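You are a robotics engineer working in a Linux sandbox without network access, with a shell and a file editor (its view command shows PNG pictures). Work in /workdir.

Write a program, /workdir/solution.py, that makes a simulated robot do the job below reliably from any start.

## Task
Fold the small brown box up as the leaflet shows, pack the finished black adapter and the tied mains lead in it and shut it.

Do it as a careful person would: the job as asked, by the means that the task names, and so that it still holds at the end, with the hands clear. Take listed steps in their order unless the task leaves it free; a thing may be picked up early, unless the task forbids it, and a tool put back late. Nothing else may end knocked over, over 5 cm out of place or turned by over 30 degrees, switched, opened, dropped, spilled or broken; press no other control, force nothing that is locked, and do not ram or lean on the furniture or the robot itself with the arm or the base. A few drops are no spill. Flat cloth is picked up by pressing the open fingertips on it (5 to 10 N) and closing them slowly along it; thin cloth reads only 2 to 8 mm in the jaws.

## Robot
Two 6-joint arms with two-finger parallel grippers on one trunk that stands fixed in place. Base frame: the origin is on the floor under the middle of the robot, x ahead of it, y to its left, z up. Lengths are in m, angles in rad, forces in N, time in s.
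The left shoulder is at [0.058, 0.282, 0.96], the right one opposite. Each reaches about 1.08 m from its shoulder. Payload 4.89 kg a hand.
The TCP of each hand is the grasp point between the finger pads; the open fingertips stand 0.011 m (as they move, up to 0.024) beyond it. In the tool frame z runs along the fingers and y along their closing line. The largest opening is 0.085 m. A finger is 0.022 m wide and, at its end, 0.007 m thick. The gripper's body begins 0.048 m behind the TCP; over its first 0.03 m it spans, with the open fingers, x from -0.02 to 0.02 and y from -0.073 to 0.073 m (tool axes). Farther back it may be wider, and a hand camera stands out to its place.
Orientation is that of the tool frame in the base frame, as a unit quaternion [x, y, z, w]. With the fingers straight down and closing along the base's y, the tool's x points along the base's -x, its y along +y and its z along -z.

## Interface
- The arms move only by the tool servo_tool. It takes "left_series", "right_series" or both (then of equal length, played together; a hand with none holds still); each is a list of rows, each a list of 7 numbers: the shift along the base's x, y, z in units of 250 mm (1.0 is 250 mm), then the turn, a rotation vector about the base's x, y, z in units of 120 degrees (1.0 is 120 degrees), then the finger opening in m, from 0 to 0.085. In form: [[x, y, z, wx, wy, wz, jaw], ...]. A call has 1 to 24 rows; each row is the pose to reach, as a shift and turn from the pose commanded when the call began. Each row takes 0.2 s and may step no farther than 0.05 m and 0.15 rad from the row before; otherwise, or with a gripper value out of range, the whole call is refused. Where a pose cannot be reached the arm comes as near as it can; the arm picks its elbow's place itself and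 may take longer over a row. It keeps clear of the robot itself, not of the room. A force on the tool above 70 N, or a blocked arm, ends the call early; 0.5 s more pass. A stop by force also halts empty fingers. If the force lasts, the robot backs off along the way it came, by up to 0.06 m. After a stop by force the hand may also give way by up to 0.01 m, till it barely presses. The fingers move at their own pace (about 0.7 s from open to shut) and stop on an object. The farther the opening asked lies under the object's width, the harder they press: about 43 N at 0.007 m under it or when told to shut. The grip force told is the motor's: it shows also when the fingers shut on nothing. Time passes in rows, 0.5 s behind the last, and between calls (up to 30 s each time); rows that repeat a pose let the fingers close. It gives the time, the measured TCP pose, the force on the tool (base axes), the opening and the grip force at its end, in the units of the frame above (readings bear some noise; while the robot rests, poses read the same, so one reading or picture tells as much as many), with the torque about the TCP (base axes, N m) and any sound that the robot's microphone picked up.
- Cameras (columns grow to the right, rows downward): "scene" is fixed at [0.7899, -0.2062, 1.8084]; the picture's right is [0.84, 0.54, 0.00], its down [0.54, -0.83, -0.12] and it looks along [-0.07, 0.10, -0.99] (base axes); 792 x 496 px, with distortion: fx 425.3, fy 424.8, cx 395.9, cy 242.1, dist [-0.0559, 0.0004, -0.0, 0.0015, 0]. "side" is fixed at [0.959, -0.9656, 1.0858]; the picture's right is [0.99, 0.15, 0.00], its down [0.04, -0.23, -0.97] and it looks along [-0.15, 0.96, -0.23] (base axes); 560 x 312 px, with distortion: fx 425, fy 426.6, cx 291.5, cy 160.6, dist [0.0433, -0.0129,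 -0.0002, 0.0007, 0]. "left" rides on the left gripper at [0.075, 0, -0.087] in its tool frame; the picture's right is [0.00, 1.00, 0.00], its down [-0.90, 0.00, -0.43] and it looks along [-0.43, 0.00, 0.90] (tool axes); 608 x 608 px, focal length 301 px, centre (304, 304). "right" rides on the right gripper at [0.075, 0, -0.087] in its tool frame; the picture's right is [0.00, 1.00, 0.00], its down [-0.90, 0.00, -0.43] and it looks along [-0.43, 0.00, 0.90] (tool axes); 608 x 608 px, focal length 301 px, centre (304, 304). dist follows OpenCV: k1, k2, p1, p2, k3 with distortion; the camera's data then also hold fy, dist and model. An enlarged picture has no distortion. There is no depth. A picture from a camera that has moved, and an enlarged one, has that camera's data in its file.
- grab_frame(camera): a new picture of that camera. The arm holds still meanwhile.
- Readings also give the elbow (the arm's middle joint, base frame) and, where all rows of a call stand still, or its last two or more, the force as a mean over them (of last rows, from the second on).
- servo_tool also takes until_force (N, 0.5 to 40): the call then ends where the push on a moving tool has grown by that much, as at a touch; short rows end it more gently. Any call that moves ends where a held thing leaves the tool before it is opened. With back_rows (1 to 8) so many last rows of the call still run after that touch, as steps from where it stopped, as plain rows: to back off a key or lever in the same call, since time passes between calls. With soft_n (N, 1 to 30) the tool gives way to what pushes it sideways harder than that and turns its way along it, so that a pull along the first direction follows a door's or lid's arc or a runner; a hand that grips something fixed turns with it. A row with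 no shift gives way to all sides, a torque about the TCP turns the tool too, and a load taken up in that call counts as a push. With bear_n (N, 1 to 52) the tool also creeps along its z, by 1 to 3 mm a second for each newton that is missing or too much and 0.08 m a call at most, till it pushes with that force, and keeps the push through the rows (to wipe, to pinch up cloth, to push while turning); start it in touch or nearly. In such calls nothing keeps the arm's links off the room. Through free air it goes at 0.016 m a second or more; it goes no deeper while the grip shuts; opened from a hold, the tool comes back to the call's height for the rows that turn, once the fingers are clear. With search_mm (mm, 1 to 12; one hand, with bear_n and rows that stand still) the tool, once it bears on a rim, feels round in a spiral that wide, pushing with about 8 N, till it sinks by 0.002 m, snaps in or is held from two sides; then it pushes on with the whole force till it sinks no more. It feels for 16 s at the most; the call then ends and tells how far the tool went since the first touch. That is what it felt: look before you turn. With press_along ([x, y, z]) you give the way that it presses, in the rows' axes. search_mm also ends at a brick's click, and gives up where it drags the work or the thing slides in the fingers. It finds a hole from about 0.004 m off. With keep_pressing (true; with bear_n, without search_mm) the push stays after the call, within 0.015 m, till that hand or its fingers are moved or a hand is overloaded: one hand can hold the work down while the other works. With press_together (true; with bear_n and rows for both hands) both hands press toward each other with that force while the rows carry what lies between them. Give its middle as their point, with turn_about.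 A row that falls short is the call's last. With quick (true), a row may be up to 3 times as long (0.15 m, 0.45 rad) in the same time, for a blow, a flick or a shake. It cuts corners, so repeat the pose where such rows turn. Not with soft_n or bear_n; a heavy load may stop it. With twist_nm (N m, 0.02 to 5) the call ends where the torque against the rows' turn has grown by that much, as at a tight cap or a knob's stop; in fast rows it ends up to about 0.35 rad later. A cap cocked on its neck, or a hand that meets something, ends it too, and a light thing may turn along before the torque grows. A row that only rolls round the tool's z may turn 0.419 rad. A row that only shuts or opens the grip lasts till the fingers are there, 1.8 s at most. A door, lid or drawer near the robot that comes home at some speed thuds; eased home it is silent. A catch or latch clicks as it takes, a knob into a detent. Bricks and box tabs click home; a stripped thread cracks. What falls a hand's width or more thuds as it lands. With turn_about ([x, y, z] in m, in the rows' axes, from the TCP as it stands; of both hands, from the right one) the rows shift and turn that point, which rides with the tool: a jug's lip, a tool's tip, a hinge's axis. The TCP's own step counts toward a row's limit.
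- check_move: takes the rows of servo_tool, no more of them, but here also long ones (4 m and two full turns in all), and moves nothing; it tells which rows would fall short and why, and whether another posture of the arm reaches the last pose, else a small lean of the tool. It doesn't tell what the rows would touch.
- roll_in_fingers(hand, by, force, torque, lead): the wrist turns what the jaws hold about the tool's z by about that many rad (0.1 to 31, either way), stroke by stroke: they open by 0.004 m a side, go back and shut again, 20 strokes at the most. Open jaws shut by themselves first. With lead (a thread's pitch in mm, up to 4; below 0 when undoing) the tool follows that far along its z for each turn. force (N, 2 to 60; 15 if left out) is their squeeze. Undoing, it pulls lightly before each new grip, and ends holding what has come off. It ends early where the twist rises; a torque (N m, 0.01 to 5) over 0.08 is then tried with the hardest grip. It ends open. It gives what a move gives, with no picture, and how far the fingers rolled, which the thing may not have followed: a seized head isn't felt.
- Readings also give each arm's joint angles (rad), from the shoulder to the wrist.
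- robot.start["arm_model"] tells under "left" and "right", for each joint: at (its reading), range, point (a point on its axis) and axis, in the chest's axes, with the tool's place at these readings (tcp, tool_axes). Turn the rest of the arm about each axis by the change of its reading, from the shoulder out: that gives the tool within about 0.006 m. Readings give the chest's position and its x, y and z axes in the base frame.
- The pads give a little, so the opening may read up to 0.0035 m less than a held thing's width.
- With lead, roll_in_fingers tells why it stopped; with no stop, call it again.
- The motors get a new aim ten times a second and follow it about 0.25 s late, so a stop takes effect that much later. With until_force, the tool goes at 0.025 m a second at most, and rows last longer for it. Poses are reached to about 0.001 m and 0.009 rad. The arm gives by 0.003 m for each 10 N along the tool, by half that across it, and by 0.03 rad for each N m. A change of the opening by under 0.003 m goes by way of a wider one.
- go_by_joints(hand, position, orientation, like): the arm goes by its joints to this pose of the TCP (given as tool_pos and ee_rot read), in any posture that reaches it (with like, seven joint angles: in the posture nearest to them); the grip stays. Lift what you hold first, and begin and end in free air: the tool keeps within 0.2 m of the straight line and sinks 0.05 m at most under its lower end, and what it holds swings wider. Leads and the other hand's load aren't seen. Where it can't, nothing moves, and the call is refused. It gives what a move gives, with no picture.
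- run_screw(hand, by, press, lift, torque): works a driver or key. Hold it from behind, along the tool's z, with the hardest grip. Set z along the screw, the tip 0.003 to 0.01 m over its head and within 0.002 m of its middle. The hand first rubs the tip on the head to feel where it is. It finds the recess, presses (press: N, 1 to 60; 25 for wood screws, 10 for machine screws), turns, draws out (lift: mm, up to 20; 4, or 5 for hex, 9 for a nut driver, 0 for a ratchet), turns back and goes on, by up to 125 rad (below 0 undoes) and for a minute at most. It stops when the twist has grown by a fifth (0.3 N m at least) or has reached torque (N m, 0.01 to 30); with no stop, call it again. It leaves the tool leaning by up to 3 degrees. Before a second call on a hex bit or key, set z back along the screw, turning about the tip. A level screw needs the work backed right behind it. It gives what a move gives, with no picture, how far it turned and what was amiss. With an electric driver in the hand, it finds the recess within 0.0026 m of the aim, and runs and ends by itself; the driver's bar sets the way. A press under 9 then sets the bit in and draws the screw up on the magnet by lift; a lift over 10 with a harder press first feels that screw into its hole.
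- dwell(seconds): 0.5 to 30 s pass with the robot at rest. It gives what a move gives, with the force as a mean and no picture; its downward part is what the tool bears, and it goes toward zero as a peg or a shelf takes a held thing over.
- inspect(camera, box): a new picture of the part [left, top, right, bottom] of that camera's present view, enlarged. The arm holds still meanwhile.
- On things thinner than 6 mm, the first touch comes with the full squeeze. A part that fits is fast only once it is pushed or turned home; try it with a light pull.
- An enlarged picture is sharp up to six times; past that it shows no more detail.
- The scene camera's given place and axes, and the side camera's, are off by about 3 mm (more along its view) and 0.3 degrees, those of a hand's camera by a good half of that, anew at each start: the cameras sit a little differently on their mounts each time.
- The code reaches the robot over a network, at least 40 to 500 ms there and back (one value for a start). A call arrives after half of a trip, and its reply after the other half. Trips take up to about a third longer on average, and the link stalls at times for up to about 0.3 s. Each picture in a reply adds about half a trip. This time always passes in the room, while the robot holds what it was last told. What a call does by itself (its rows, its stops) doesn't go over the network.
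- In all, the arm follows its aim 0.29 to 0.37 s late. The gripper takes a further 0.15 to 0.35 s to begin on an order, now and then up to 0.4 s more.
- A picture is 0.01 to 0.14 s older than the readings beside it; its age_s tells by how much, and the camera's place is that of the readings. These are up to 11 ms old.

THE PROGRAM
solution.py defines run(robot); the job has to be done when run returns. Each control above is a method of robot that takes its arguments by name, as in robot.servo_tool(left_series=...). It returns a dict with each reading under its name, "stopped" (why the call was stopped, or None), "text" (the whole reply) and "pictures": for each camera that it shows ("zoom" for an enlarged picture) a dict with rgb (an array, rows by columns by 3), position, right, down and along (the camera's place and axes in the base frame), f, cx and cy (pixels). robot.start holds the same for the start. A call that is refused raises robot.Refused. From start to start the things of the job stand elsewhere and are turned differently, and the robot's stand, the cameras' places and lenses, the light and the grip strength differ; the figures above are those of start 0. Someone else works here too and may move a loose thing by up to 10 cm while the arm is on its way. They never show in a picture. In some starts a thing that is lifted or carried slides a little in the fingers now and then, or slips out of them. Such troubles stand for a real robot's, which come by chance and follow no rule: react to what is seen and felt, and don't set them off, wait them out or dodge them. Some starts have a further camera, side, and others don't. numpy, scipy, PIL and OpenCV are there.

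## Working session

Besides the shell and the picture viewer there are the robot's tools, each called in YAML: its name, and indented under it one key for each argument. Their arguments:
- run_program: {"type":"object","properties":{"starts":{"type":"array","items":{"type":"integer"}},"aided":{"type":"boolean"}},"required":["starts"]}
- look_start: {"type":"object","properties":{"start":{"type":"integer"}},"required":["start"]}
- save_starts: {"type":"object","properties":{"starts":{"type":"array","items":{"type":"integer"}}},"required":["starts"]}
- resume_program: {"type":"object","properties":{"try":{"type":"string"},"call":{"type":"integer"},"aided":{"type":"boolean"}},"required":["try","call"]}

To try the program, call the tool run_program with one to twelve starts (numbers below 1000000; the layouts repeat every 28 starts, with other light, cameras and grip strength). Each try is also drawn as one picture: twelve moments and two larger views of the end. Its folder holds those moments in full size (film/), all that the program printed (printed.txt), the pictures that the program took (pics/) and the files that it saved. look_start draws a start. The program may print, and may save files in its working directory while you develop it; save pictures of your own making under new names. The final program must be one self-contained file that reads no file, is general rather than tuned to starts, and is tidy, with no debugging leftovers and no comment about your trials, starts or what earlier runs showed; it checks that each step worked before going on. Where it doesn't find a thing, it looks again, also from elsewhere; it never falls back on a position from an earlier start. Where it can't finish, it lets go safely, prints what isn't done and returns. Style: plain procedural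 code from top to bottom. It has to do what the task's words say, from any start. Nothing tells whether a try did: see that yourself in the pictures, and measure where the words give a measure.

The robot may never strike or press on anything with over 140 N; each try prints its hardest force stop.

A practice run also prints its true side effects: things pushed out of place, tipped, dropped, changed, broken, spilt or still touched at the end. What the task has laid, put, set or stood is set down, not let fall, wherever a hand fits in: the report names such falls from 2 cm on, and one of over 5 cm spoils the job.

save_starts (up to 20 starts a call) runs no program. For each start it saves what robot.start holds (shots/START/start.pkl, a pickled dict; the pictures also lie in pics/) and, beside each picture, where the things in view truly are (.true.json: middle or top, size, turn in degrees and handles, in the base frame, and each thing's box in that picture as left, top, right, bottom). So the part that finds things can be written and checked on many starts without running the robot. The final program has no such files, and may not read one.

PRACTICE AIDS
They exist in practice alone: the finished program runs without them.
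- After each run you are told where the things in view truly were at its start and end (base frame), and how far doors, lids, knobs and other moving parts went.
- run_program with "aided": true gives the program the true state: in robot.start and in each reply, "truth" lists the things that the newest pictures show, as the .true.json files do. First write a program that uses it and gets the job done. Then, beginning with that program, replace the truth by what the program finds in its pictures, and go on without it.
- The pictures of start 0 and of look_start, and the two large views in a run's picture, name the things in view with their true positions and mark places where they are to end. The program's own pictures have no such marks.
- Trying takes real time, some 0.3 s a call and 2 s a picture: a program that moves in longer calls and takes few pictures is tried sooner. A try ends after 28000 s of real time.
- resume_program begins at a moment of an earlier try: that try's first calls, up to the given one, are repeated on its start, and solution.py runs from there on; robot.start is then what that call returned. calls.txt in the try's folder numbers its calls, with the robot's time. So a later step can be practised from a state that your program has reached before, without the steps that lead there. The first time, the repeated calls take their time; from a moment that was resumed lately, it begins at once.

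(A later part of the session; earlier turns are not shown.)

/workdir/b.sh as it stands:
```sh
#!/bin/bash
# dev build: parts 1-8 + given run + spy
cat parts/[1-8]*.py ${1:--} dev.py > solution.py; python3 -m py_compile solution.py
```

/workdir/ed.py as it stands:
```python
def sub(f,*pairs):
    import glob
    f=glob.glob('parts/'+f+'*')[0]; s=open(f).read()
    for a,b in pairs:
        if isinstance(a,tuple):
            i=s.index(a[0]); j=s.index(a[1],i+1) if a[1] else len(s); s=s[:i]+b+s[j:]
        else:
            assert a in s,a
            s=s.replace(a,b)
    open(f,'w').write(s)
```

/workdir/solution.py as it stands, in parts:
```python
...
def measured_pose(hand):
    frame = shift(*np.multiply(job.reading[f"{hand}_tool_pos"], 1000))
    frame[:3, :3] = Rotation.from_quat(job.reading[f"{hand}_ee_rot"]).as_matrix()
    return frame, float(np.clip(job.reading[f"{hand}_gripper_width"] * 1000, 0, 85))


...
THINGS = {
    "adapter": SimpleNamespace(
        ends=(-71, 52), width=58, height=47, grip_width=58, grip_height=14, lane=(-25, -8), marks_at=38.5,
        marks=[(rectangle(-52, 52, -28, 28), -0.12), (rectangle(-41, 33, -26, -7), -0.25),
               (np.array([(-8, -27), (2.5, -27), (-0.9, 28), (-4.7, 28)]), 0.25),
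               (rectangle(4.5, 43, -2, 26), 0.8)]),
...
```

```bash
cd /workdir && cat parts/60_folding.py parts/80_planning.py parts/90_run.py
```

```text
# ---------------------------------------------------------------- folding
# A "way" to do a step names the working hand, the poses that need room (the first is where it
# begins), and the pose in which the other hand holds the box down. Creases spring back to about
# six tenths of the angle at which they were held, so each is folded well beyond its place.

FRONT, BACK = -1, 1
SETTING_TIME = 10


def way_to(end, poses, hold, **details):
    """A way in which the hand at that end of the box works."""
    return SimpleNamespace(hand=job.hand_at[end], poses=poses, hold=hold, **details)


def hold_pose(box, end, y, lean=40, camera=None):
    """Closed fingertips on the box's middle line, the wrist leaning to the hand's own end."""
    return hand_pose(box, (0, y, CARD + 4), job.near if camera is None else camera, lean, 90 * end)


def hold_in_tray(box):
    return hold_pose(box, FRONT, 0, 20, camera=-90)


def take_places(way):
    """Bring the working hand over its start, and hold the box down with the other."""
    holder = OTHER[way.hand]
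    travel({way.hand: way.poses[0], holder: way.hold})
    if abs(lower_until_touch(holder, way.hold, 5, 8)) > 4:
        raise Setback("the holding hand did not come down on flat card")
    move(holder, raised(job.aim[holder], -7), step=4)


def edge_pose(hinge, camera, angle, radius, lean=0.0, rise=0.0, overhang=0.0):
    """Closed fingers whose inner side is on an arc about a hinge, at their tips or so far short of them.

    The camera is at 0 (outward) or 180."""
    out, high = polar(radius, angle)
    frame, jaw = hand_pose(hinge, (out, 0, high + rise), camera, lean, corner=polar(-HALF_FINGER, camera))
    return frame @ shift(z=overhang), jaw


def reach_of(panel):
    _, hinge, outline = PANELS[panel]
    return carry(np.linalg.inv(hinge), lifted(outline, 0))[:, 0].max()


def scoop_poses(hinge, camera, reach, lean):
    return [edge_pose(hinge, camera, 0, reach + 8), edge_pose(hinge, camera, 0, reach + 8, rise=90),
            edge_pose(hinge, camera, 28, reach, lean)]


def scoop(hand, hinge, camera, reach, first_lift, lean):
    """Get the fingertips under a flat panel: lift it by its edge, let it settle ajar, and slip in below.

    Where the fingers lean far, the panels that it hangs on ride up with it."""
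    arc = partial(edge_pose, hinge, camera)
    move(hand, *[arc(0, reach + 8, -2, height) for height in (12, 6, 3)], rest=2)
    take_aim(hand)
    radius = reach - 2
    move(hand, *[arc(0, reach + 6, -2, -0.3)] * 2, arc(0, radius, -2, -0.6), step=3)
    for _ in range(4):
        outward, _, upward = force_on(hand) @ hinge[:3, :3]
        push = outward - 0.7 * max(upward, 0)
        if push > 4:
            break
        radius -= min(2, (6 - push) / 2.5)
        move(hand, arc(0, radius, -2, -0.6))
    move(hand, *[arc(angle, radius, max(angle - 36, -2), -0.8)
                 for angle in (2, 6, *range(12, first_lift, 8), first_lift)])
    move(hand, arc(0, reach + 2, 0, 26), arc(0, reach + 4, 0, 12), arc(0, reach + 3, 0, 1), rest=1)
    low = np.degrees(7.3 / radius)
    move(hand, *[arc(angle, radius + 1.5, lean * share, overhang=6.5)
                 for angle, share in ((low, 0), (low, 0), (low + 1, 0), (13, 0.2), (18, 0.5), (25, 0.8), (32, 1), (40, 1))],
         arc(46, reach - 10, lean), arc(55, reach - 14, lean))


def ways_to_fold(panel, box):
    if panel.endswith("side"):
        stances = [(end, end * along, -45 * end, 40) for along in (10, 40) for end in (FRONT, BACK)]
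    elif panel.endswith("wing"):
        stances = [(BACK, 0, 150, 30), (FRONT, 0, 226, 35)]
    else:
        stances = [(BACK, 0, 150, 30)]
    for (end, along, held_at, lean), camera in product(stances, (180, 0)):
        hinge = box @ shift(y=along) @ PANELS[panel][1]
        poses = scoop_poses(hinge, camera, reach_of(panel), 10) + [edge_pose(hinge, camera, 160, 40)]
        yield way_to(end, poses, hold_pose(box, -end, held_at, lean), hinge=hinge, camera=camera)


def fold_up(panel, farthest, way):
    """Raise a flat panel, and keep it bent over till its crease has set."""
    arc, radius = partial(edge_pose, way.hinge, way.camera), reach_of(panel) - 14
    take_places(way)
    scoop(way.hand, way.hinge, way.camera, reach_of(panel), first_lift=34, lean=10)
    move(way.hand, arc(65, radius, 8), arc(75, radius, 5), arc(85, radius, 2),
         *[arc(angle, radius, 0, 1.2) for angle in (*range(100, farthest, 12), farthest)])
    wait(SETTING_TIME)
    move(way.hand, *[arc(angle, radius) for angle in range(farthest - 15, 55, -18)], arc(55, radius, 0, 55))


def fork_pose(box, side, end, camera, angle, jaw=2.5, lean=3.0, outward=0.0):
    """The fingers astride an ear that is turned in by an angle; side and end are +1 or -1."""
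    ear = box @ shift(side * (86 + outward), end * 60, CARD / 2) @ turn("y", side * lean) @ turn("z", side * end * angle)
    return hand_pose(ear, (0, end * 38, 30), camera, jaw=jaw)


def ways_to_turn_ear(side, end, box):
    for (worker, held_at), camera in product(((end, -45 * end), (-end, 165 * end)), (90, 270)):
        fork = partial(fork_pose, box, side, end, camera)
        poses = [fork(0, 60, outward=12), raised(fork(0, 60, outward=12), 60), *map(fork, range(15, 151, 15))]
        yield way_to(worker, poses, hold_pose(box, -worker, held_at), fork=fork)


def turn_ear(way):
    """Take an ear loosely between the fingers, and keep it bent inward till its crease has set."""
    hand, fork = way.hand, way.fork
    take_places(way)
    if lower_until_touch(hand, way.poses[0], 6, 0) > 5:
        raise Setback("a finger came down on the ear")
    move(hand, fork(0, 40, outward=8), fork(0, 20, outward=4), fork(0), rest=1)
    move(hand, *[fork(angle) for angle in np.linspace(0, 150, 22)[1:]])
    wait(SETTING_TIME)
    move(hand, *[fork(angle) for angle in np.linspace(150, 96, 10)[1:]], fork(96, lean=-2), rest=1)
    move(hand, fork(96, 24, lean=-2), rest=2)
    move(hand, raised(job.aim[hand], 60))


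def front_pose(box, angle, radius):
    """Closed fingers behind the front wall, on an arc about its foot."""
    return edge_pose(box @ PANELS["front wall"][1] @ shift(0.8), 0, angle, radius, 40)


def ways_to_raise_front_wall(box):
    poses = scoop_poses(box @ PANELS["inner wall"][1], 0, reach_of("inner wall"), 32)
    yield way_to(FRONT, poses + [front_pose(box, 94, 80), front_pose(box, 20, 130)], hold_pose(box, BACK, 45))


def raise_front_wall(way):
    arc = partial(front_pose, job.box)
    take_places(way)
    scoop(way.hand, job.box @ PANELS["inner wall"][1], 0, reach_of("inner wall"), first_lift=46, lean=32)
    move(way.hand, *[arc(angle, 96) for angle in range(30, 65, 8)], arc(70, 88), arc(78, 82), arc(86, 80), arc(94, 80))
    wait(5)
    move(way.hand, arc(70, 80), arc(45, 84), arc(20, 130))


def roll_pose(box, camera, y, z, lean, jaw):
    """Open fingers that lean to the front, with the lower pad's tip at y and z."""
    return hand_pose(box, (0, y, z), camera, lean, -90, jaw, corner=(0, polar(jaw / 2, camera)[0]))


def clamp_pose(box, camera, z, lean, jaw=4.5):
    """The fingers astride the doubled front wall; as they lean along it, the palm comes down on its top."""
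    return hand_pose(box, (*np.add(polar(lean / 2, camera), (0, -60.2)), z), camera, lean, camera + 180, jaw)


def ways_to_roll_front_wall(box):
    for camera in (job.near + 180, job.near):
        roll, clamp = partial(roll_pose, box, camera), partial(clamp_pose, box, camera)
        poses = [roll(-180, 36, 60, 30), roll(-120, 36, 60, 30), roll(-63, 9, 0, 27),
                 clamp(12, 22), clamp(14, 45), clamp(80, 45)]
        yield way_to(FRONT, poses, hold_pose(box, BACK, 45), roll=roll, clamp=clamp)


def roll_front_wall(way):
    """Roll the front wall's inner half over the ears, and press its tabs into the floor."""
    hand, roll, clamp = way.hand, way.roll, way.clamp
    job.clicked = False
    take_places(way)
    move(hand, way.poses[0])
    move(hand, roll(-120, 36, 60, 30), roll(-85, 44, 60, 30), roll(-63, 48, 60, 30), step=15)
    move(hand, *[roll(-63, z, lean, jaw) for z, lean, jaw in
                 ((47, 40, 30), (44, 25, 34), (38, 12, 38), (28, 0, 38), (22, 0, 34), (15, 0, 30), (9, 0, 26))],
         step=4, rest=1)
    move(hand, *[roll(-63 + (spread - jaw) / 2, 9.5, 0, jaw) for jaw, spread
                 in ((18, 22), (12, 19), (6, 15), (0, 11), (0, 7), (0, 6))], rest=3)
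    move(hand, *[clamp(10, 0)] * 3, clamp(11, 15), clamp(13, 30), clamp(17, 45), rest=2)
    move(hand, clamp(4, 45), step=2, rest=3)
    move(hand, *[clamp(17, 45)] * 2, *[clamp(17, 45, 22)] * 3, clamp(80, 45, 22))
    if not job.clicked:
        raise Setback("the tabs did not click into the floor")


def lid_pose(box, angle, radius, lean=40.0):
    """Closed fingers behind the back wall and the lid, on an arc about the back wall's foot."""
    return edge_pose(box @ PANELS["back wall"][1] @ shift(0.8), 0, angle, radius, lean)


def ways_to_raise_back_wall(box):
    poses = scoop_poses(box @ PANELS["flap"][1], 0, reach_of("flap"), 32)
    poses += [lid_pose(box, 12, 195, 35), lid_pose(box, 100, 197, 30), lid_pose(box, 28, 240)]
    yield way_to(BACK, poses, hold_in_tray(box))


def raise_back_wall(way):
    """Lift the lid's far end on a circle, so that the back wall comes up against the ears."""
    arc = partial(lid_pose, job.box)
    take_places(way)
    scoop(way.hand, job.box @ PANELS["flap"][1], 0, reach_of("flap"), first_lift=46, lean=32)
    move(way.hand, arc(12, 194, 35), arc(20, 195), arc(28, 196), arc(36, 197), arc(45, 197),
         *[arc(angle, 197, 30) for angle in (55, 65, 75, 85, 92, 98, 104)])
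    move(way.hand, *[arc(angle, 197) for angle in (90, 75, 60, 45, 35, 28)], arc(28, 240))


def ways_to_lay_lid_back(box):
    for camera in (job.near, job.near + 180):
        poses = [hand_pose(box @ shift(y=62.2) @ turn("x", angle) @ shift(y=90) @ turn("x", -angle),
                           (0, 0, 1), camera, 10, 90) for angle in (60, 45, 30, 20, 10, 5, 0)]
        yield way_to(BACK, poses, hold_in_tray(box))


def lay_lid_back(way):
    """Lay the lid on the bench again, where its wings and its flap can be creased."""
    take_places(way)
    move(way.hand, *way.poses, step=12)
    wait(SETTING_TIME)
    move(way.hand, *way.poses[::-2])


def flap_pose(box, camera, angle, jaw, up_the_flap=25):
    """The fingers astride the raised flap, with the back wall and the lid lifted by an angle."""
    out, high = polar(up_the_flap, 73)
    return hand_pose(box @ shift(0, 62.2, CARD / 2) @ turn("x", angle), (0, 173.2 + out, high), camera, 17, 90, jaw)


def closing_pose(box, angle):
    """Closed fingers on the outside of the lid, which is bent over the upright back wall by an angle."""
    return hand_pose(box, carry(shift(0, 62.2, 56.75) @ turn("x", angle), (0, 0.75, 76)), 90, 35, 90,
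                     corner=(-HALF_FINGER, 0))


def lifting_poses(box):
    """From under the half-raised lid till the back wall stands upright."""
    arc = [lid_pose(box, angle, radius) for angle, radius
           in ((15, 156), (25, 156), (35, 156), (45, 156), (55, 156), (65, 150), (75, 142), (83, 136))]
    return arc + [closing_pose(box, 0)]


def ways_to_stand_lid_up(box):
    for camera in (job.near, job.near + 180):
        flap = partial(flap_pose, box, camera)
        poses = [flap(3, 40, 70), flap(3, 40), flap(50, 25), lid_pose(box, 33, 272, 20),
                 lid_pose(box, 3.5, 190, 26), lid_pose(box, 15, 240), closing_pose(box, 0)]
        yield way_to(BACK, poses, hold_in_tray(box), flap=flap)


def stand_lid_up(way):
    """Lift the lid by its flap till the fingers fit under it, and then push it upright."""
    hand, flap, arc = way.hand, way.flap, partial(lid_pose, job.box)
    take_places(way)
    move(hand, flap(3, 40, 70), flap(3, 40), step=20)
    move(hand, flap(3, 2.5), rest=3)
    move(hand, *[flap(angle, 2.5) for angle in range(8, 51, 7)], rest=8)
    move(hand, flap(50, 25), rest=4)
    move(hand, arc(33, 272, 20), arc(10, 225), arc(3.5, 190, 26), arc(4, 165, 26), arc(8, 156))
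    move(hand, *lifting_poses(job.box))
    move(hand, *lifting_poses(job.box)[::-1], arc(15, 240))


def guide_pose(box, y, z):
    """Closed fingers ahead of the front wall, with their upper tip edge at y and z."""
    return hand_pose(box, (0, y, z), -90, 35, -90, corner=(-HALF_FINGER, 0))


def ways_to_shut(box):
    poses = [lid_pose(box, 15, 240), lid_pose(box, 15, 156), closing_pose(box, 70)]
    yield way_to(BACK, poses, guide_pose(box, -52, 75))


def tuck_flap_in(closer, guider, tilt):
    """Hold the lid at a tilt, push its flap back over the front wall, and lower it; tells whether it went in."""
    lid, guide = partial(closing_pose, job.box), partial(guide_pose, job.box)
    move(closer, lid(tilt))
    move(guider, guide(-90, 58), guide(-95, 85), guide(-84, 104), guide(-68, 98), guide(-57, 88), guide(-49, 81))
    follow({closer: [lid(angle) for angle in np.linspace(tilt, 70, 7)[1:]],
            guider: [guide(-49, 80), guide(-49, 78), guide(-50, 76.5), guide(-51.5, 75), guide(-52.5, 74),
                     guide(-54, 74), guide(-70, 74), guide(-110, 90)]})
    return force_on(closer)[2] < 7


def shut_lid(way):
    """Bend the lid over, the other hand keeping the box from sliding and then steering the flap."""
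    closer, guider = way.hand, OTHER[way.hand]
    lid, guide = partial(closing_pose, job.box), partial(guide_pose, job.box)
    travel({closer: way.poses[0], guider: guide(-80, 45)})
    follow({closer: way.poses[:2], guider: [guide(-80, 45), guide(-64, 45)]}, step=25)
    move(closer, *lifting_poses(job.box), *[lid(angle) for angle in range(6, 47, 8)])
    for tilt in (58, 56, 54):
        if tuck_flap_in(closer, guider, tilt):
            break
    else:
        raise Setback("the flap did not go in behind the front wall")
    move(closer, lid(76), lid(83), step=4)
    wait(3)
    move(closer, raised(lid(83), 12), raised(lid(83), 50))
    wait(SETTING_TIME)


# ---------------------------------------------------------------- making room for a step

ENOUGH_ROOM, AMPLE_ROOM = 3.0, 25.0


def room_of(way):
    """The least room that both arms have in a way; fingers that work on the bench must be over it."""
    rooms = [room_for(way.hand, way.poses, way.hold)]
    if way.hold:
        rooms.append(room_for(OTHER[way.hand], [way.hold, raised(way.hold, 85)]))
        (start, _, _), (held, _, _) = carry(np.linalg.inv(job.bench), [tip_of(way.poses[0]), tip_of(way.hold)])
        rooms += [start + 8, held - 40]
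    return min(rooms)


def choose(ways, wanted=0.0):
    way, room = first_with_room(ways, room_of, max(wanted, AMPLE_ROOM))
    if room < -5:
        raise Setback("the arms have no room for it")
    return way


def has_room(step, box, spare=0.0):
    return any(room_of(way) >= step.room + spare for way in step.ways(box))


def pinch_pose(box, side, camera, jaw):
    """The fingers astride the middle of a raised side wall."""
    wall = box @ PANELS[side][1] @ turn("y", 90 - job.angles[side])
    return hand_pose(wall, (0, 0, 32), camera, jaw=jaw)


def slide_path(goal):
    """The box's frames on its way to a goal, drawn back from the leaflet where it would swing too near."""
    middle = shift(y=BLANK_MIDDLE)
    wanted = min(room_at_back(box_shape(job.box)), 10)
    path = []
    for share in np.linspace(0, 1, 9):
        box = between(job.box @ middle, goal @ middle, share) @ np.linalg.inv(middle)
        path.append(shift(*job.leaflet[:3, 0] * min(room_at_back(box_shape(box)) - wanted, 0)) @ box)
    return path


def ways_to_slide(path):
    sides = [side for side in ("left side", "right side") if job.angles.get(side, 0) > 70]
    for side, hand, camera in product(sides, HANDS, (90, 270)):
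        yield SimpleNamespace(hand=hand, poses=[pinch_pose(box, side, camera, 0) for box in path], hold=None)


def best_place(steps):
    """The place on the bench at which the most of the coming steps can be done, or None."""
    spots = sorted(product((160, 170, 185, 200, 220), range(-150, 181, 30), range(-36, 37, 12)),
                   key=lambda spot: np.linalg.norm(np.subtract(spot, (170, 0, 0)) * (2, 1, 4)))
    best, most = None, 0
    for spare, (x, y, yaw) in product((9, 3), spots):
        if most == len(steps) or (best is not None and spare < 9):
            break
        box = job.bench @ placed(x, y, yaw + job.near + 180) @ shift(y=-BLANK_MIDDLE)
        if room_at_back(box_shape(box)) < 15 or not has_room(steps[most], box, spare):
            continue
        count = next((number for number, step in enumerate(steps) if not has_room(step, box, spare)), len(steps))
        if count > most and any(room_of(way) > ENOUGH_ROOM for way in ways_to_slide(slide_path(box)[::4])):
            best, most = box, count
    return best


def slide_box(path):
    """Pinch a side wall and slide the box along a path."""
    way = choose(ways_to_slide(path))
    hand, start = way.hand, with_jaw(way.poses[0], 26)
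    travel({hand: start, OTHER[hand]: resting_pose(OTHER[hand], way.poses)})
    if lower_until_touch(hand, start, 5, 0) > 5:
        raise Setback("a finger came down on the side wall")
    set_jaw(hand, 0)
    move(hand, *way.poses, step=15)
    set_jaw(hand, 26)
    move(hand, raised(job.aim[hand], 60))
    job.box = path[-1]


def space_for(steps, box):
    """What the box and the hands take up near the bench during some steps, as spheres."""
    spheres = [box_shape(box), lifted(carry(box, [(0, 0, 0), (0, 177, 0)]), 40)]
    for step in steps:
        way = first_with_room(step.ways(box), room_of, AMPLE_ROOM)[0]
        if way.hold:
            spheres += [arm_shape(way.hand, pose)[0] for pose in way.poses] + [arm_shape(OTHER[way.hand], way.hold)[0]]
    spheres = np.vstack(spheres)
    return spheres[spheres[:, 2] - spheres[:, 3] < job.bench[2, 3] + 80]


def parking_places(name, needed, needed_later):
    """Free places for a thing on the bench: those that stay free first, and then the nearest."""
    others = [thing_shape(other, frame) for other, frame in job.things.items() if other != name]
    taken, places = np.vstack([needed, *others]), []
    for x, y, yaw in product(range(60, 361, 25), range(-400, 401, 25), range(0, 360, 45)):
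        place = job.bench @ placed(x, y, yaw)
        shape = thing_shape(name, place)
        depths, asides, _ = carry(np.linalg.inv(job.bench), shape[:, :3]).T
        if min(gap_between(shape, taken), room_at_back(shape) - 10, depths.min() - 15,
               BENCH_LENGTH / 2 - 10 - abs(asides).max()) > 25:
            *offset, twist = within(job.things[name], place)
            cramped = max(25 - gap_between(shape, needed_later), 0)
            places.append((30 * cramped + np.hypot(*offset) + abs(twist), place))
    return [place for _, place in sorted(places, key=lambda pair: pair[0])]


def clear_space(needed, needed_later):
    """Put the loose things aside that lie in a space; tells whether any did."""
    in_the_way = [name for name, frame in job.things.items()
                  if name not in job.packed and gap_between(thing_shape(name, frame), needed) < 10]
    for name in in_the_way:
        take_to(name, parking_places(name, needed, needed_later))
    return bool(in_the_way)


def make_room(steps):
    """Move the box if the arms can't do the next step where it is, and clear the space for that step."""
    if steps[0].packs:
        draw_within_reach(steps[0].packs)
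    if not has_room(steps[0], job.box) and any(ways_to_slide([job.box])):
        goal = best_place(steps)
        if goal is not None:
            swept = np.vstack([box_shape(box) for box in slide_path(goal)])
            if clear_space(swept, space_for(steps, goal)):
                survey()
            slide_box(slide_path(goal))
            survey()
    if steps[0].folds and clear_space(space_for(steps[:1], job.box), space_for(steps, job.box)):
        survey()


# ---------------------------------------------------------------- the job

TRIES = 4


def new_step(title, ways, action, folds=None, packs=None):
    """A step; folds gives for some panels the angle expected afterward, and the least and most allowed."""
    return SimpleNamespace(title=title, ways=ways, action=action, folds=folds or {}, packs=packs, room=ENOUGH_ROOM)


def list_steps():
    steps = [new_step(f"fold up the {side} side", partial(ways_to_fold, f"{side} side"),
                      partial(fold_up, f"{side} side", 163),
                      {f"{side} side": (96, 84, 115), f"{side} front ear": (-30, -70, 30),
                       f"{side} back ear": (-30, -70, 30)}) for side in HANDS]
    steps += [new_step(f"turn in the {side} {name} ear", partial(ways_to_turn_ear, -LEFTWARD[side], end), turn_ear,
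                       {f"{side} side": (92, 80, 115), f"{side} {name} ear": (90, 70, 120)})
              for name, end in (("front", FRONT), ("back", BACK)) for side in HANDS]
    steps += [new_step("raise the front wall", ways_to_raise_front_wall, raise_front_wall,
                       {"front wall": (49, 35, 75), "inner wall": (5, -20, 50)}),
              new_step("roll the front wall over the ears", ways_to_roll_front_wall, roll_front_wall,
                       {"front wall": (90, 80, 100), "wall top": (90, 0, 180), "inner wall": (90, 0, 180)}),
              new_step("raise the back wall", ways_to_raise_back_wall, raise_back_wall,
                       {"back wall": (33, 15, 70), "lid": (5, -20, 40), "flap": (15, -20, 70)}),
              new_step("lay the lid back", ways_to_lay_lid_back, lay_lid_back,
                       {"back wall": (3, -10, 12), "lid": (2, -15, 20)})]
    steps += [new_step(f"fold up the {panel}", partial(ways_to_fold, panel), partial(fold_up, panel, farthest),
                       {panel: (rest, rest - 10, rest + 20)})
              for panel, farthest, rest in (("left wing", 155, 93), ("right wing", 155, 93), ("flap", 125, 73))]
    steps += [new_step("stand the lid up", ways_to_stand_lid_up, stand_lid_up, {"back wall": (35, 18, 70)})]
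    steps += [new_step(f"pack the {name}", partial(ways_to_pack, name), partial(pack, name), packs=name)
              for name in THINGS]
    steps += [new_step("shut the lid", ways_to_shut, shut_lid,
                       {"back wall": (90, 80, 100), "lid": (92, 84, 105), "flap": (95, 0, 180)})]
    return steps


def let_go():
    """Set down what is still held, open the fingers, and draw both hands back from the work."""
    for hand in HANDS:
        if job.load and job.aim[hand][1] == 0 and measured_pose(hand)[1] > 10:
            lower_until_touch(hand, raised(job.aim[hand], job.bench[2, 3] - tip_of(job.aim[hand])[2]), 4, 0)
    job.load = None
    for hand in HANDS:
        if tip_of(job.aim[hand])[2] < job.bench[2, 3] + 220:
            width = measured_pose(hand)[1]
            if width > 0.8:
                with suppress(Setback):
                    set_jaw(hand, min(width + 12, 85))
            frame, jaw = job.aim[hand]
            retreats = [frame @ shift(z=-70)] + [shift(*polar(size, angle), 70) @ frame
                                                 for size in (0, 40) for angle in range(0, 360, 45)]
            retreat, _ = first_with_room(retreats, lambda to: room_for(hand, [(to, jaw)], job.aim[OTHER[hand]]), 8)
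            with suppress(Setback):
                move(hand, (retreat, jaw), step=15)


def carry_out(steps):
    """Do the first of the steps that are left, look whether it worked, and try again if it didn't."""
    step = steps[0]
    for _ in range(TRIES):
        way = None
        try:
            make_room(steps)
            way = choose(step.ways(job.box), step.room)
            step.action(way)
        except Setback as trouble:
            print(f"Trouble as I tried to {step.title}: {trouble}")
            if way and isinstance(trouble, ShortOfAim):
                step.room = max(step.room, room_of(way) + 5)
            let_go()
            survey(step.folds)
            continue
        job.angles.update({panel: expected for panel, (expected, _, _) in step.folds.items()})
        survey(step.folds)
        folds_hold = all(least <= job.angles[panel] <= most for panel, (_, least, most) in step.folds.items())
        if folds_hold and (step.packs is None or step.packs in job.packed):
            return
    raise Setback(f"could not {step.title}")


def begin(robot):
    """Learn where the robot, the bench and the work are."""
    start = robot.start
    job.robot, job.reading, job.clicked, job.load = robot, start, False, None
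    job.angles, job.things, job.packed, job.bench = {}, {}, set(), shift(z=USUAL_BENCH_HEIGHT)
    job.mount_error = {camera: np.eye(4) for camera in ("scene", *HANDS)}
    job.shoulder = {hand: np.add(start["arm_model"][hand]["point"][0], start["chest position"]) * 1000
                    for hand in HANDS}
    job.aim = {hand: measured_pose(hand) for hand in HANDS}
    find_workplace()
    lid_at_left = abs(within(job.bench, job.box)[2]) < 90
    job.hand_at = dict(zip((BACK, FRONT), HANDS if lid_at_left else HANDS[::-1]))
    job.near = 180 if lid_at_left else 0  # the heading toward the robot in the box frame
    feel_bench_height()
    calibrate_hand_cameras()
    survey()



def run(robot):
    steps = list_steps()
    try:
        begin(robot)
        steps[:2] = sorted(steps[:2], key=lambda step: -max(map(room_of, step.ways(job.box))))
        while steps:
            carry_out(steps)
            steps.pop(0)
        print("The box is folded, packed and shut.")
    except (Setback, robot.Refused) as trouble:
        print(f"Stopped: {trouble}. Not done: {', '.join(step.title for step in steps)}.")
        with suppress(Setback, robot.Refused):
            let_go()
```

```bash
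cd /workdir && python3 - <<'P'
from ed import sub
sub('70',("abs(measured_pose(hand)[1] - THINGS[name].grip_width) > 5","abs(measured_pose(hand)[1] - THINGS[name].width) > 7"))
P
./b.sh parts/90_run.py; grep -n "did not close" -B2 solution.py; cat dev.py | head -150
```

```text
1233-    move(hand, with_jaw(raised(grip, height + 4 if height > 6 else 0), 0), rest=4)
1234-    if abs(measured_pose(hand)[1] - THINGS[name].width) > 7:
1235:        raise Setback(f"the fingers did not close on the {name}")

import pickle,traceback,builtins,time
np.set_printoptions(precision=1,suppress=True,linewidth=200)
def log(*a):
    with open('log.txt','a') as f: f.write(' '.join(('%.2f'%x if isinstance(x,float) else str(x)) for x in a)+'\n')
def print(*a): log('P',*a)
AB={'left side':'LS','right side':'RS','left front ear':'LF','right front ear':'RF','left back ear':'LB','right back ear':'RB','front wall':'FW','wall top':'WT','inner wall':'IW','back wall':'BW','lid':'LID','left lid wing':'LW','right lid wing':'RW','lid flap':'FL'}
TR={}; OA={}
def upd(r):
    for t in r.get('truth',[]): TR[t['name'].replace('small brown box ','')]=t
def dangs():
    o=[]
    for n,a in AB.items():
        if n in TR and abs(TR[n]['now']-OA.get(a,0))>=1: OA[a]=TR[n]['now']; o.append('%s=%.0f'%(a,OA[a]))
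    return ' '.join(o)
class Spy:
    def __init__(s,r): s.r=r; s.start=r.start; s.Refused=r.Refused; s.n=0; upd(r.start)
    def __getattr__(s,k):
        def f(**kw):
            r=getattr(s.r,k)(**kw); s.n+=1; upd(r)
            st=[x for x in traceback.extract_stack()[:-1] if x.name not in('follow','move','<lambda>','look','wait','<listcomp>','carry_out','run')][-2:]
            where='>'.join(x.name for x in st)
            if k in('grab_frame','inspect'):
                pickle.dump(dict(pic={c:{a:b for a,b in p.items()} for c,p in r['pictures'].items()},job={a:b for a,b in job.__dict__.items() if a!='robot'},truth=dict(TR),where=where),open('p%03d.pkl'%s.n,'wb'))
                log('   .',s.n,where,'pic',kw['camera'],dangs())
            elif k!='check_move':
                ex=' | '.join(l for l in r['text'].split('\n') if not l.startswith(('t:','left_','right_','chest','left joints','right joints','stops so')))[:170]
                o=''
                if 'as much as was asked' in ex and 'heard' not in r['text'] and 'leant' not in r['text']: ex=''; o='TOUCH'
                for h in HANDS:
                    if h+'_series' in kw and hasattr(job,'box'):
                        old=job.reading; job.reading=r; I=np.linalg.inv(job.box)
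                        o+=' %s %s F%s j%.1f'%(h[0],carry(I,tip_of(measured_pose(h))),I[:3,:3]@force_on(h),measured_pose(h)[1]); job.reading=old
                log('   !' if ex else '   .',s.n,'%.0f'%r['t'],where,re.sub(r' +',' ',o),dangs(),ex)
            return r
        return f
def true_thing(T,n):
    t=T['finished black adapter' if n=='adapter' else 'tied mains lead']
    return placed(t['centre'][0]*1000,t['centre'][1]*1000,t['yaw']+90*(n=='adapter'),740)@shift(10.7 if n=='adapter' else 8)
def true_box(T):
    M={'lid':(0,176.7),'lid flap':(0,259.2),'inner wall':(0,-150.2),'front wall':(0,-90),'back wall':(0,90.3)}
    A=[(0,0)];B=[T['small brown box']['centre'][:2]]
    for n,p in {'left side':(-86,0),'right side':(86,0),'back wall':(0,62.2),'front wall':(0,-62.2)}.items():
        if n in T: A.append(p);B.append(T[n]['pivot'][:2])
    for n,p in M.items():
        if n in T and T[n]['centre'][2]<0.743 and abs(T[n]['now'])<2: A.append(p);B.append(T[n]['centre'][:2])
    za=np.array(A)@[1,1j];zb=np.array(B)@[1000,1000j]
    a=np.angle(((zb-zb.mean())*np.conj(za-za.mean())).sum()); o=zb.mean()-za.mean()*np.exp(1j*a)
    return placed(o.real,o.imag,np.degrees(a),740)

def short(p): return AB.get(p.replace('wing','lid wing').replace('flap','lid flap'),p)
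_lb=locate_box
def locate_box(views,panels=()):
    ok=_lb(views,panels)
    if 'small brown box' in TR:
        e=np.array(within(true_box(TR),job.box)); true={a:TR[n]['now'] for n,a in AB.items() if n in TR}
        log('S','' if ok else 'NOTSEEN','%.2f'%fit_box(views,job.box,job.angles)[0],re.sub(' +',' ',str(e)),*['%s=%.0f(%.0f)'%(short(p),true.get(short(p),-999),job.angles.get(p,0)) for p in list(PANELS)[1:] if p in panels or abs(true.get(short(p),0)-job.angles.get(p,0))>9])
    else: log('S','' if ok else 'NOTSEEN',*['%s(%.0f)'%(short(p),job.angles.get(p,0)) for p in panels])
    return ok
def wrapped(n,tag):
    g=globals()[n]
    def f(*a):
        r=g(*a)
        try: log(*tag(r,*a))
        except Exception as e: log('logerr',e)
        return r
    globals()[n]=f
def terr(n): return np.array(within(true_thing(TR,n),job.things[n])).round() if TR and n in job.things else ''
wrapped('look_closely',lambda r,n,*a:('C',n,r,terr(n)))
wrapped('slide_box',lambda r,p:('B slid to',np.array(within(job.bench,job.box@shift(y=52))).round()))
wrapped('take_to',lambda r,n,p:('T',n,np.array(within(job.box,job.things[n])).round()))
wrapped('carry_out',lambda r,s:('D %.0f'%job.reading['t'],s[0].title))
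_run=run
def run(robot):
    try: _run(Spy(robot))
    except Exception: log('TB',' | '.join(l.strip() for l in traceback.format_exc().split('\n')[-9:] if not l.strip().startswith(('~','^')))[::-1][:600][::-1])
RESUME=None
def resume(blob,k):
    import base64
    global begin,list_steps
    _ls=list_steps
    def begin(robot):
        job.__dict__.update(pickle.loads(base64.b64decode(blob))); job.robot=robot; job.reading={**job.reading,**{a:b for a,b in robot.start.items() if a.startswith(('left_','right_'))}}
        log('RESUMED',[np.round(miss_of(h),1) for h in HANDS],dangs())
    def list_steps():
        s=_ls(); i=[x.title for x in s].index(k); nop=lambda:SimpleNamespace(title='nop',ways=s[0].ways)
        return [nop(),nop()]+s[i:] if i>=2 else s
    _co=globals()['carry_out']
    globals()['carry_out']=lambda s: None if s[0].title=='nop' else _co(s)
```

run_program:
  starts: [18,19,20,21,22,24,25,26,27,2]
  aided: true

```text
start 18: the program ran to its end; ended at 870 s after 299 calls; force stops 0; side effects: none; picture: runs/038_start18/film.png
truly, at the start (base frame, m): small brown box middle [0.406, -0.408, 0.741], turned -24.0 degrees; finished black adapter middle [0.422, -0.789, 0.764], turned -125.0 degrees; small brown box inside top [0.407, -0.407, 0.742], turned -24.0 degrees; tied mains lead middle [0.569, -0.088, 0.754], turned 45.0 degrees; white adapter cover middle [0.38, -1.012, 0.749], turned 3.0 degrees; small brown box lid flap middle [0.513, -0.171, 0.741], turned to -0.0 degrees (shut 90.0, open 0.0); white adapter cover middle [0.474, -1.018, 0.749], turned -2.0 degrees; small brown box left lid wing middle [0.386, -0.201, 0.741], turned to 0.0 degrees (shut 90.0, open 0.0); white coiled lead middle [0.331, -1.176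, 0.745], turned -175.0 degrees; line lamp switch rocker middle [0.785, -0.25, 1.193], turned to 7.0 degrees (shut -7.0, open 7.0); small brown box lid middle [0.479, -0.246, 0.741], turned to -0.0 degrees (shut 90.0, open 0.0); small brown box right lid wing middle [0.574, -0.286, 0.741], turned to 0.0 degrees (shut 90.0, open 0.0); small brown box left back ear middle [0.339, -0.28, 0.741], turned to 0.0 degrees (shut 90.0, open 0.0); small brown box back wall middle [0.443, -0.325, 0.741], turned to -0.0 degrees (shut 90.0, open 0.0); white coiled lead middle [0.33, -1.262, 0.745], turned 175.0 degrees; white adapter cover middle [0.568, -1.01, 0.749], turned 1.0 degrees
truly, at the end (base frame, m): small brown box middle [0.414, -0.389, 0.741], turned -13.0 degrees; finished black adapter middle [0.404, -0.411, 0.765], turned -104.0 degrees; small brown box inside top [0.414, -0.388, 0.742], turned -13.0 degrees; tied mains lead middle [0.423, -0.353, 0.756], turned -12.0 degrees; line lamp switch rocker middle [0.785, -0.25, 1.193], turned to 7.0 degrees (shut -7.0, open 7.0); small brown box back wall middle [0.427, -0.329, 0.769], turned to 89.7 degrees (shut 90.0, open 0.0); small brown box right back ear middle [0.481, -0.343, 0.768], turned to 89.6 degrees (shut 90.0, open 0.0); small brown box lid middle [0.414, -0.386, 0.795], turned to 92.5 degrees (shut 90.0, open 0.0); small brown box left back ear middle [0.372, -0.319, 0.768], turned to 89.6 degrees (shut 90.0, open 0.0); small brown box wall top middle [0.4, -0.448, 0.797], turned to 91.9 degrees (shut 90.0, open 0.0); small brown box right front ear middle [0.455, -0.46, 0.768], turned to 89.6 degrees (shut 90.0, open 0.0); small brown box right lid wing middle [0.494, -0.406, 0.774], turned to 90.7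 degrees (shut 90.0, open 0.0); small brown box right side middle [0.497, -0.408, 0.769], turned to 91.2 degrees (shut 90.0, open 0.0); leaflet middle [0.71, -0.378, 0.883], turned -87.0 degrees; small brown box front wall middle [0.4, -0.45, 0.769], turned to 89.5 degrees (shut 90.0, open 0.0); small brown box left lid wing middle [0.334, -0.37, 0.774], turned to 93.0 degrees (shut 90.0, open 0.0)
truly, parts that move: small brown box lid flap turns from 90 (shut) to 0 (open) degrees: -0 at the start, -0 to 125.2 on the way, 87.7 at the end; small brown box left lid wing turns from 90 (shut) to 0 (open) degrees: 0 at the start, 0 to 156.1 on the way, 93 at the end; line lamp switch rocker turns from -7 (shut) to 7 (open) degrees: 7 at the start, 7 to 7 on the way, 7 at the end; small brown box lid turns from 90 (shut) to 0 (open) degrees: -0 at the start, -0.7 to 92.5 on the way, 92.5 at the end; small brown box right lid wing turns from 90 (shut) to 0 (open) degrees: 0 at the start, 0 to 152.9 on the way, 90.7 at the end; small brown box left back ear turns from 90 (shut) to 0 (open) degrees: 0 at the start, -70.1 to 150.3 on the way, 89.6 at the end; small brown box back wall turns from 90 (shut) to 0 (open) degrees: -0 at the start, -1 to 90.4 on the way, 89.7 at the end; small brown box right back ear turns from 90 (shut) to 0 (open) degrees: 0 at the start, -72.3 to 150.2 on the way, 89.6 at the end

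start 19: the program ran to its end; ended at 809 s after 388 calls; force stops 0; side effects: none; picture: runs/038_start19/film.png
truly, at the start (base frame, m): small brown box middle [0.635, -0.093, 0.741], turned 53.0 degrees; finished black adapter middle [0.813, -0.332, 0.764], turned 111.0 degrees; small brown box inside top [0.634, -0.092, 0.742], turned 53.0 degrees; tied mains lead middle [0.4, 0.196, 0.754], turned 92.0 degrees; leaflet middle [0.764, 0.202, 0.883], turned -43.0 degrees; small brown box right lid wing middle [0.555, 0.098, 0.741], turned to 0.0 degrees (shut 90.0, open 0.0); small brown box lid flap middle [0.429, 0.064, 0.741], turned to -0.0 degrees (shut 90.0, open 0.0); small brown box right back ear middle [0.633, 0.051, 0.741], turned to 0.0 degrees (shut 90.0, open 0.0); line lamp switch rocker middle [0.767, 0.343, 1.193], turned to 7.0 degrees (shut -7.0, open 7.0); small brown box lid middle [0.494, 0.014, 0.741], turned to -0.0 degrees (shut 90.0, open 0.0); small brown box left side middle [0.565, -0.184, 0.741], turned to -0.0 degrees (shut 90.0, open 0.0); small brown box left front ear middle [0.636, -0.237, 0.741], turned to -0.0 degrees (shut 90.0, open 0.0); small brown box back wall middle [0.563, -0.038, 0.741], turned to -0.0 degrees (shut 90.0, open 0.0); small brown box left back ear middle [0.495, -0.129, 0.741], turned to 0.0 degrees (shut 90.0, open 0.0); small brown box right side middle [0.704, -0.002, 0.741], turned to -0.0 degrees (shut 90.0, open 0.0); small brown box left lid wing middle [0.429, -0.066, 0.741], turned to 0.0 degrees (shut 90.0, open 0.0)
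truly, at the end (base frame, m): small brown box middle [0.639, -0.029, 0.741], turned 46.0 degrees; finished black adapter middle [0.813, -0.332, 0.764], turned 111.0 degrees; small brown box inside top [0.638, -0.028, 0.742], turned 46.0 degrees; tied mains lead middle [0.329, 0.178, 0.754], turned 90.0 degrees; small brown box lid flap middle [0.489, 0.118, 0.847], turned to 72.3 degrees (shut 90.0, open 0.0); small brown box lid middle [0.523, 0.085, 0.796], turned to 0.1 degrees (shut 90.0, open 0.0); small brown box left lid wing middle [0.471, 0.022, 0.816], turned to 91.8 degrees (shut 90.0, open 0.0); small brown box right lid wing middle [0.585, 0.138, 0.816], turned to 93.1 degrees (shut 90.0, open 0.0); small brown box back wall middle [0.577, 0.032, 0.754], turned to 28.6 degrees (shut 90.0, open 0.0); small brown box wall top middle [0.682, -0.071, 0.797], turned to 87.9 degrees (shut 90.0, open 0.0); small brown box left back ear middle [0.556, -0.027, 0.769], turned to 89.1 degrees (shut 90.0, open 0.0); small brown box right back ear middle [0.635, 0.054, 0.768], turned to 88.7 degrees (shut 90.0, open 0.0); small brown box inner wall middle [0.68, -0.069, 0.77], turned to 91.3 degrees (shut 90.0, open 0.0); small brown box front wall middle [0.683, -0.072, 0.769], turned to 89.5 degrees (shut 90.0, open 0.0); small brown box left front ear middle [0.642, -0.111, 0.769], turned to 89.6 degrees (shut 90.0, open 0.0); small brown box right front ear middle [0.721, -0.031, 0.768], turned to 89.6 degrees (shut 90.0, open 0.0)
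truly, parts that move: small brown box right lid wing turns from 90 (shut) to 0 (open) degrees: 0 at the start, 0 to 156 on the way, 93.1 at the end; small brown box lid flap turns from 90 (shut) to 0 (open) degrees: -0 at the start, -0 to 126.2 on the way, 72.3 at the end; small brown box right back ear turns from 90 (shut) to 0 (open) degrees: 0 at the start, -71.8 to 148.9 on the way, 88.7 at the end; line lamp switch rocker turns from -7 (shut) to 7 (open) degrees: 7 at the start, 7 to 7 on the way, 7 at the end; small brown box lid turns from 90 (shut) to 0 (open) degrees: -0 at the start, -0.7 to 14.4 on the way, 0.1 at the end; small brown box left side turns from 90 (shut) to 0 (open) degrees: -0 at the start, -0 to 160.6 on the way, 90.3 at the end; small brown box left front ear turns from 90 (shut) to 0 (open) degrees: -0 at the start, -69.8 to 150.8 on the way, 89.6 at the end; small brown box back wall turns from 90 (shut) to 0 (open) degrees: -0 at the start, -0.6 to 90.4 on the way, 28.6 at the end

start 20: the program ran to its end; ended at 867 s after 290 calls; force stops 0; side effects: none; picture: runs/038_start20/film.png
truly, at the start (base frame, m): small brown box middle [0.707, -0.062, 0.741], turned 41.0 degrees; finished black adapter middle [0.819, -0.289, 0.764], turned -63.0 degrees; small brown box inside top [0.707, -0.061, 0.742], turned 41.0 degrees; tied mains lead middle [0.325, 0.16, 0.754], turned 178.0 degrees; leaflet middle [0.759, 0.225, 0.883], turned -45.0 degrees; small brown box left front ear middle [0.679, -0.203, 0.741], turned to -0.0 degrees (shut 90.0, open 0.0); small brown box right lid wing middle [0.668, 0.142, 0.741], turned to 0.0 degrees (shut 90.0, open 0.0); small brown box lid flap middle [0.538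, 0.135, 0.741], turned to -0.0 degrees (shut 90.0, open 0.0); small brown box left side middle [0.621, -0.136, 0.741], turned to -0.0 degrees (shut 90.0, open 0.0); small brown box lid middle [0.592, 0.072, 0.741], turned to -0.0 degrees (shut 90.0, open 0.0); small brown box right back ear middle [0.736, 0.08, 0.741], turned to 0.0 degrees (shut 90.0, open 0.0); small brown box left back ear middle [0.563, -0.068, 0.741], turned to 0.0 degrees (shut 90.0, open 0.0); small brown box back wall middle [0.649, 0.007, 0.741], turned to -0.0 degrees (shut 90.0, open 0.0); small brown box wall top middle [0.786, -0.153, 0.741], turned to -0.0 degrees (shut 90.0, open 0.0); small brown box inner wall middle [0.805, -0.176, 0.741], turned to -0.0 degrees (shut 90.0, open 0.0); small brown box front wall middle [0.766, -0.13, 0.741], turned to -0.0 degrees (shut 90.0, open 0.0)
truly, at the end (base frame, m): small brown box middle [0.677, -0.082, 0.741], turned 34.0 degrees; finished black adapter middle [0.687, -0.105, 0.765], turned -56.0 degrees; small brown box inside top [0.677, -0.081, 0.742], turned 34.0 degrees; tied mains lead middle [0.655, -0.05, 0.756], turned 34.0 degrees; small brown box wall top middle [0.71, -0.132, 0.797], turned to 87.5 degrees (shut 90.0, open 0.0); small brown box right front ear middle [0.757, -0.101, 0.768], turned to 89.6 degrees (shut 90.0, open 0.0); small brown box lid middle [0.675, -0.079, 0.795], turned to 92.1 degrees (shut 90.0, open 0.0); small brown box front wall middle [0.712, -0.134, 0.769], turned to 89.5 degrees (shut 90.0, open 0.0); small brown box inner wall middle [0.709, -0.13, 0.77], turned to 91.8 degrees (shut 90.0, open 0.0); small brown box lid flap middle [0.707, -0.128, 0.77], turned to 88.1 degrees (shut 90.0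, open 0.0); small brown box right lid wing middle [0.745, -0.036, 0.774], turned to 91.5 degrees (shut 90.0, open 0.0); small brown box right side middle [0.748, -0.035, 0.769], turned to 91.3 degrees (shut 90.0, open 0.0); leaflet middle [0.759, 0.225, 0.883], turned -45.0 degrees; small brown box left front ear middle [0.663, -0.163, 0.768], turned to 89.6 degrees (shut 90.0, open 0.0); small brown box right back ear middle [0.691, -0.002, 0.768], turned to 89.6 degrees (shut 90.0, open 0.0); small brown box left lid wing middle [0.608, -0.127, 0.774], turned to 91.3 degrees (shut 90.0, open 0.0)
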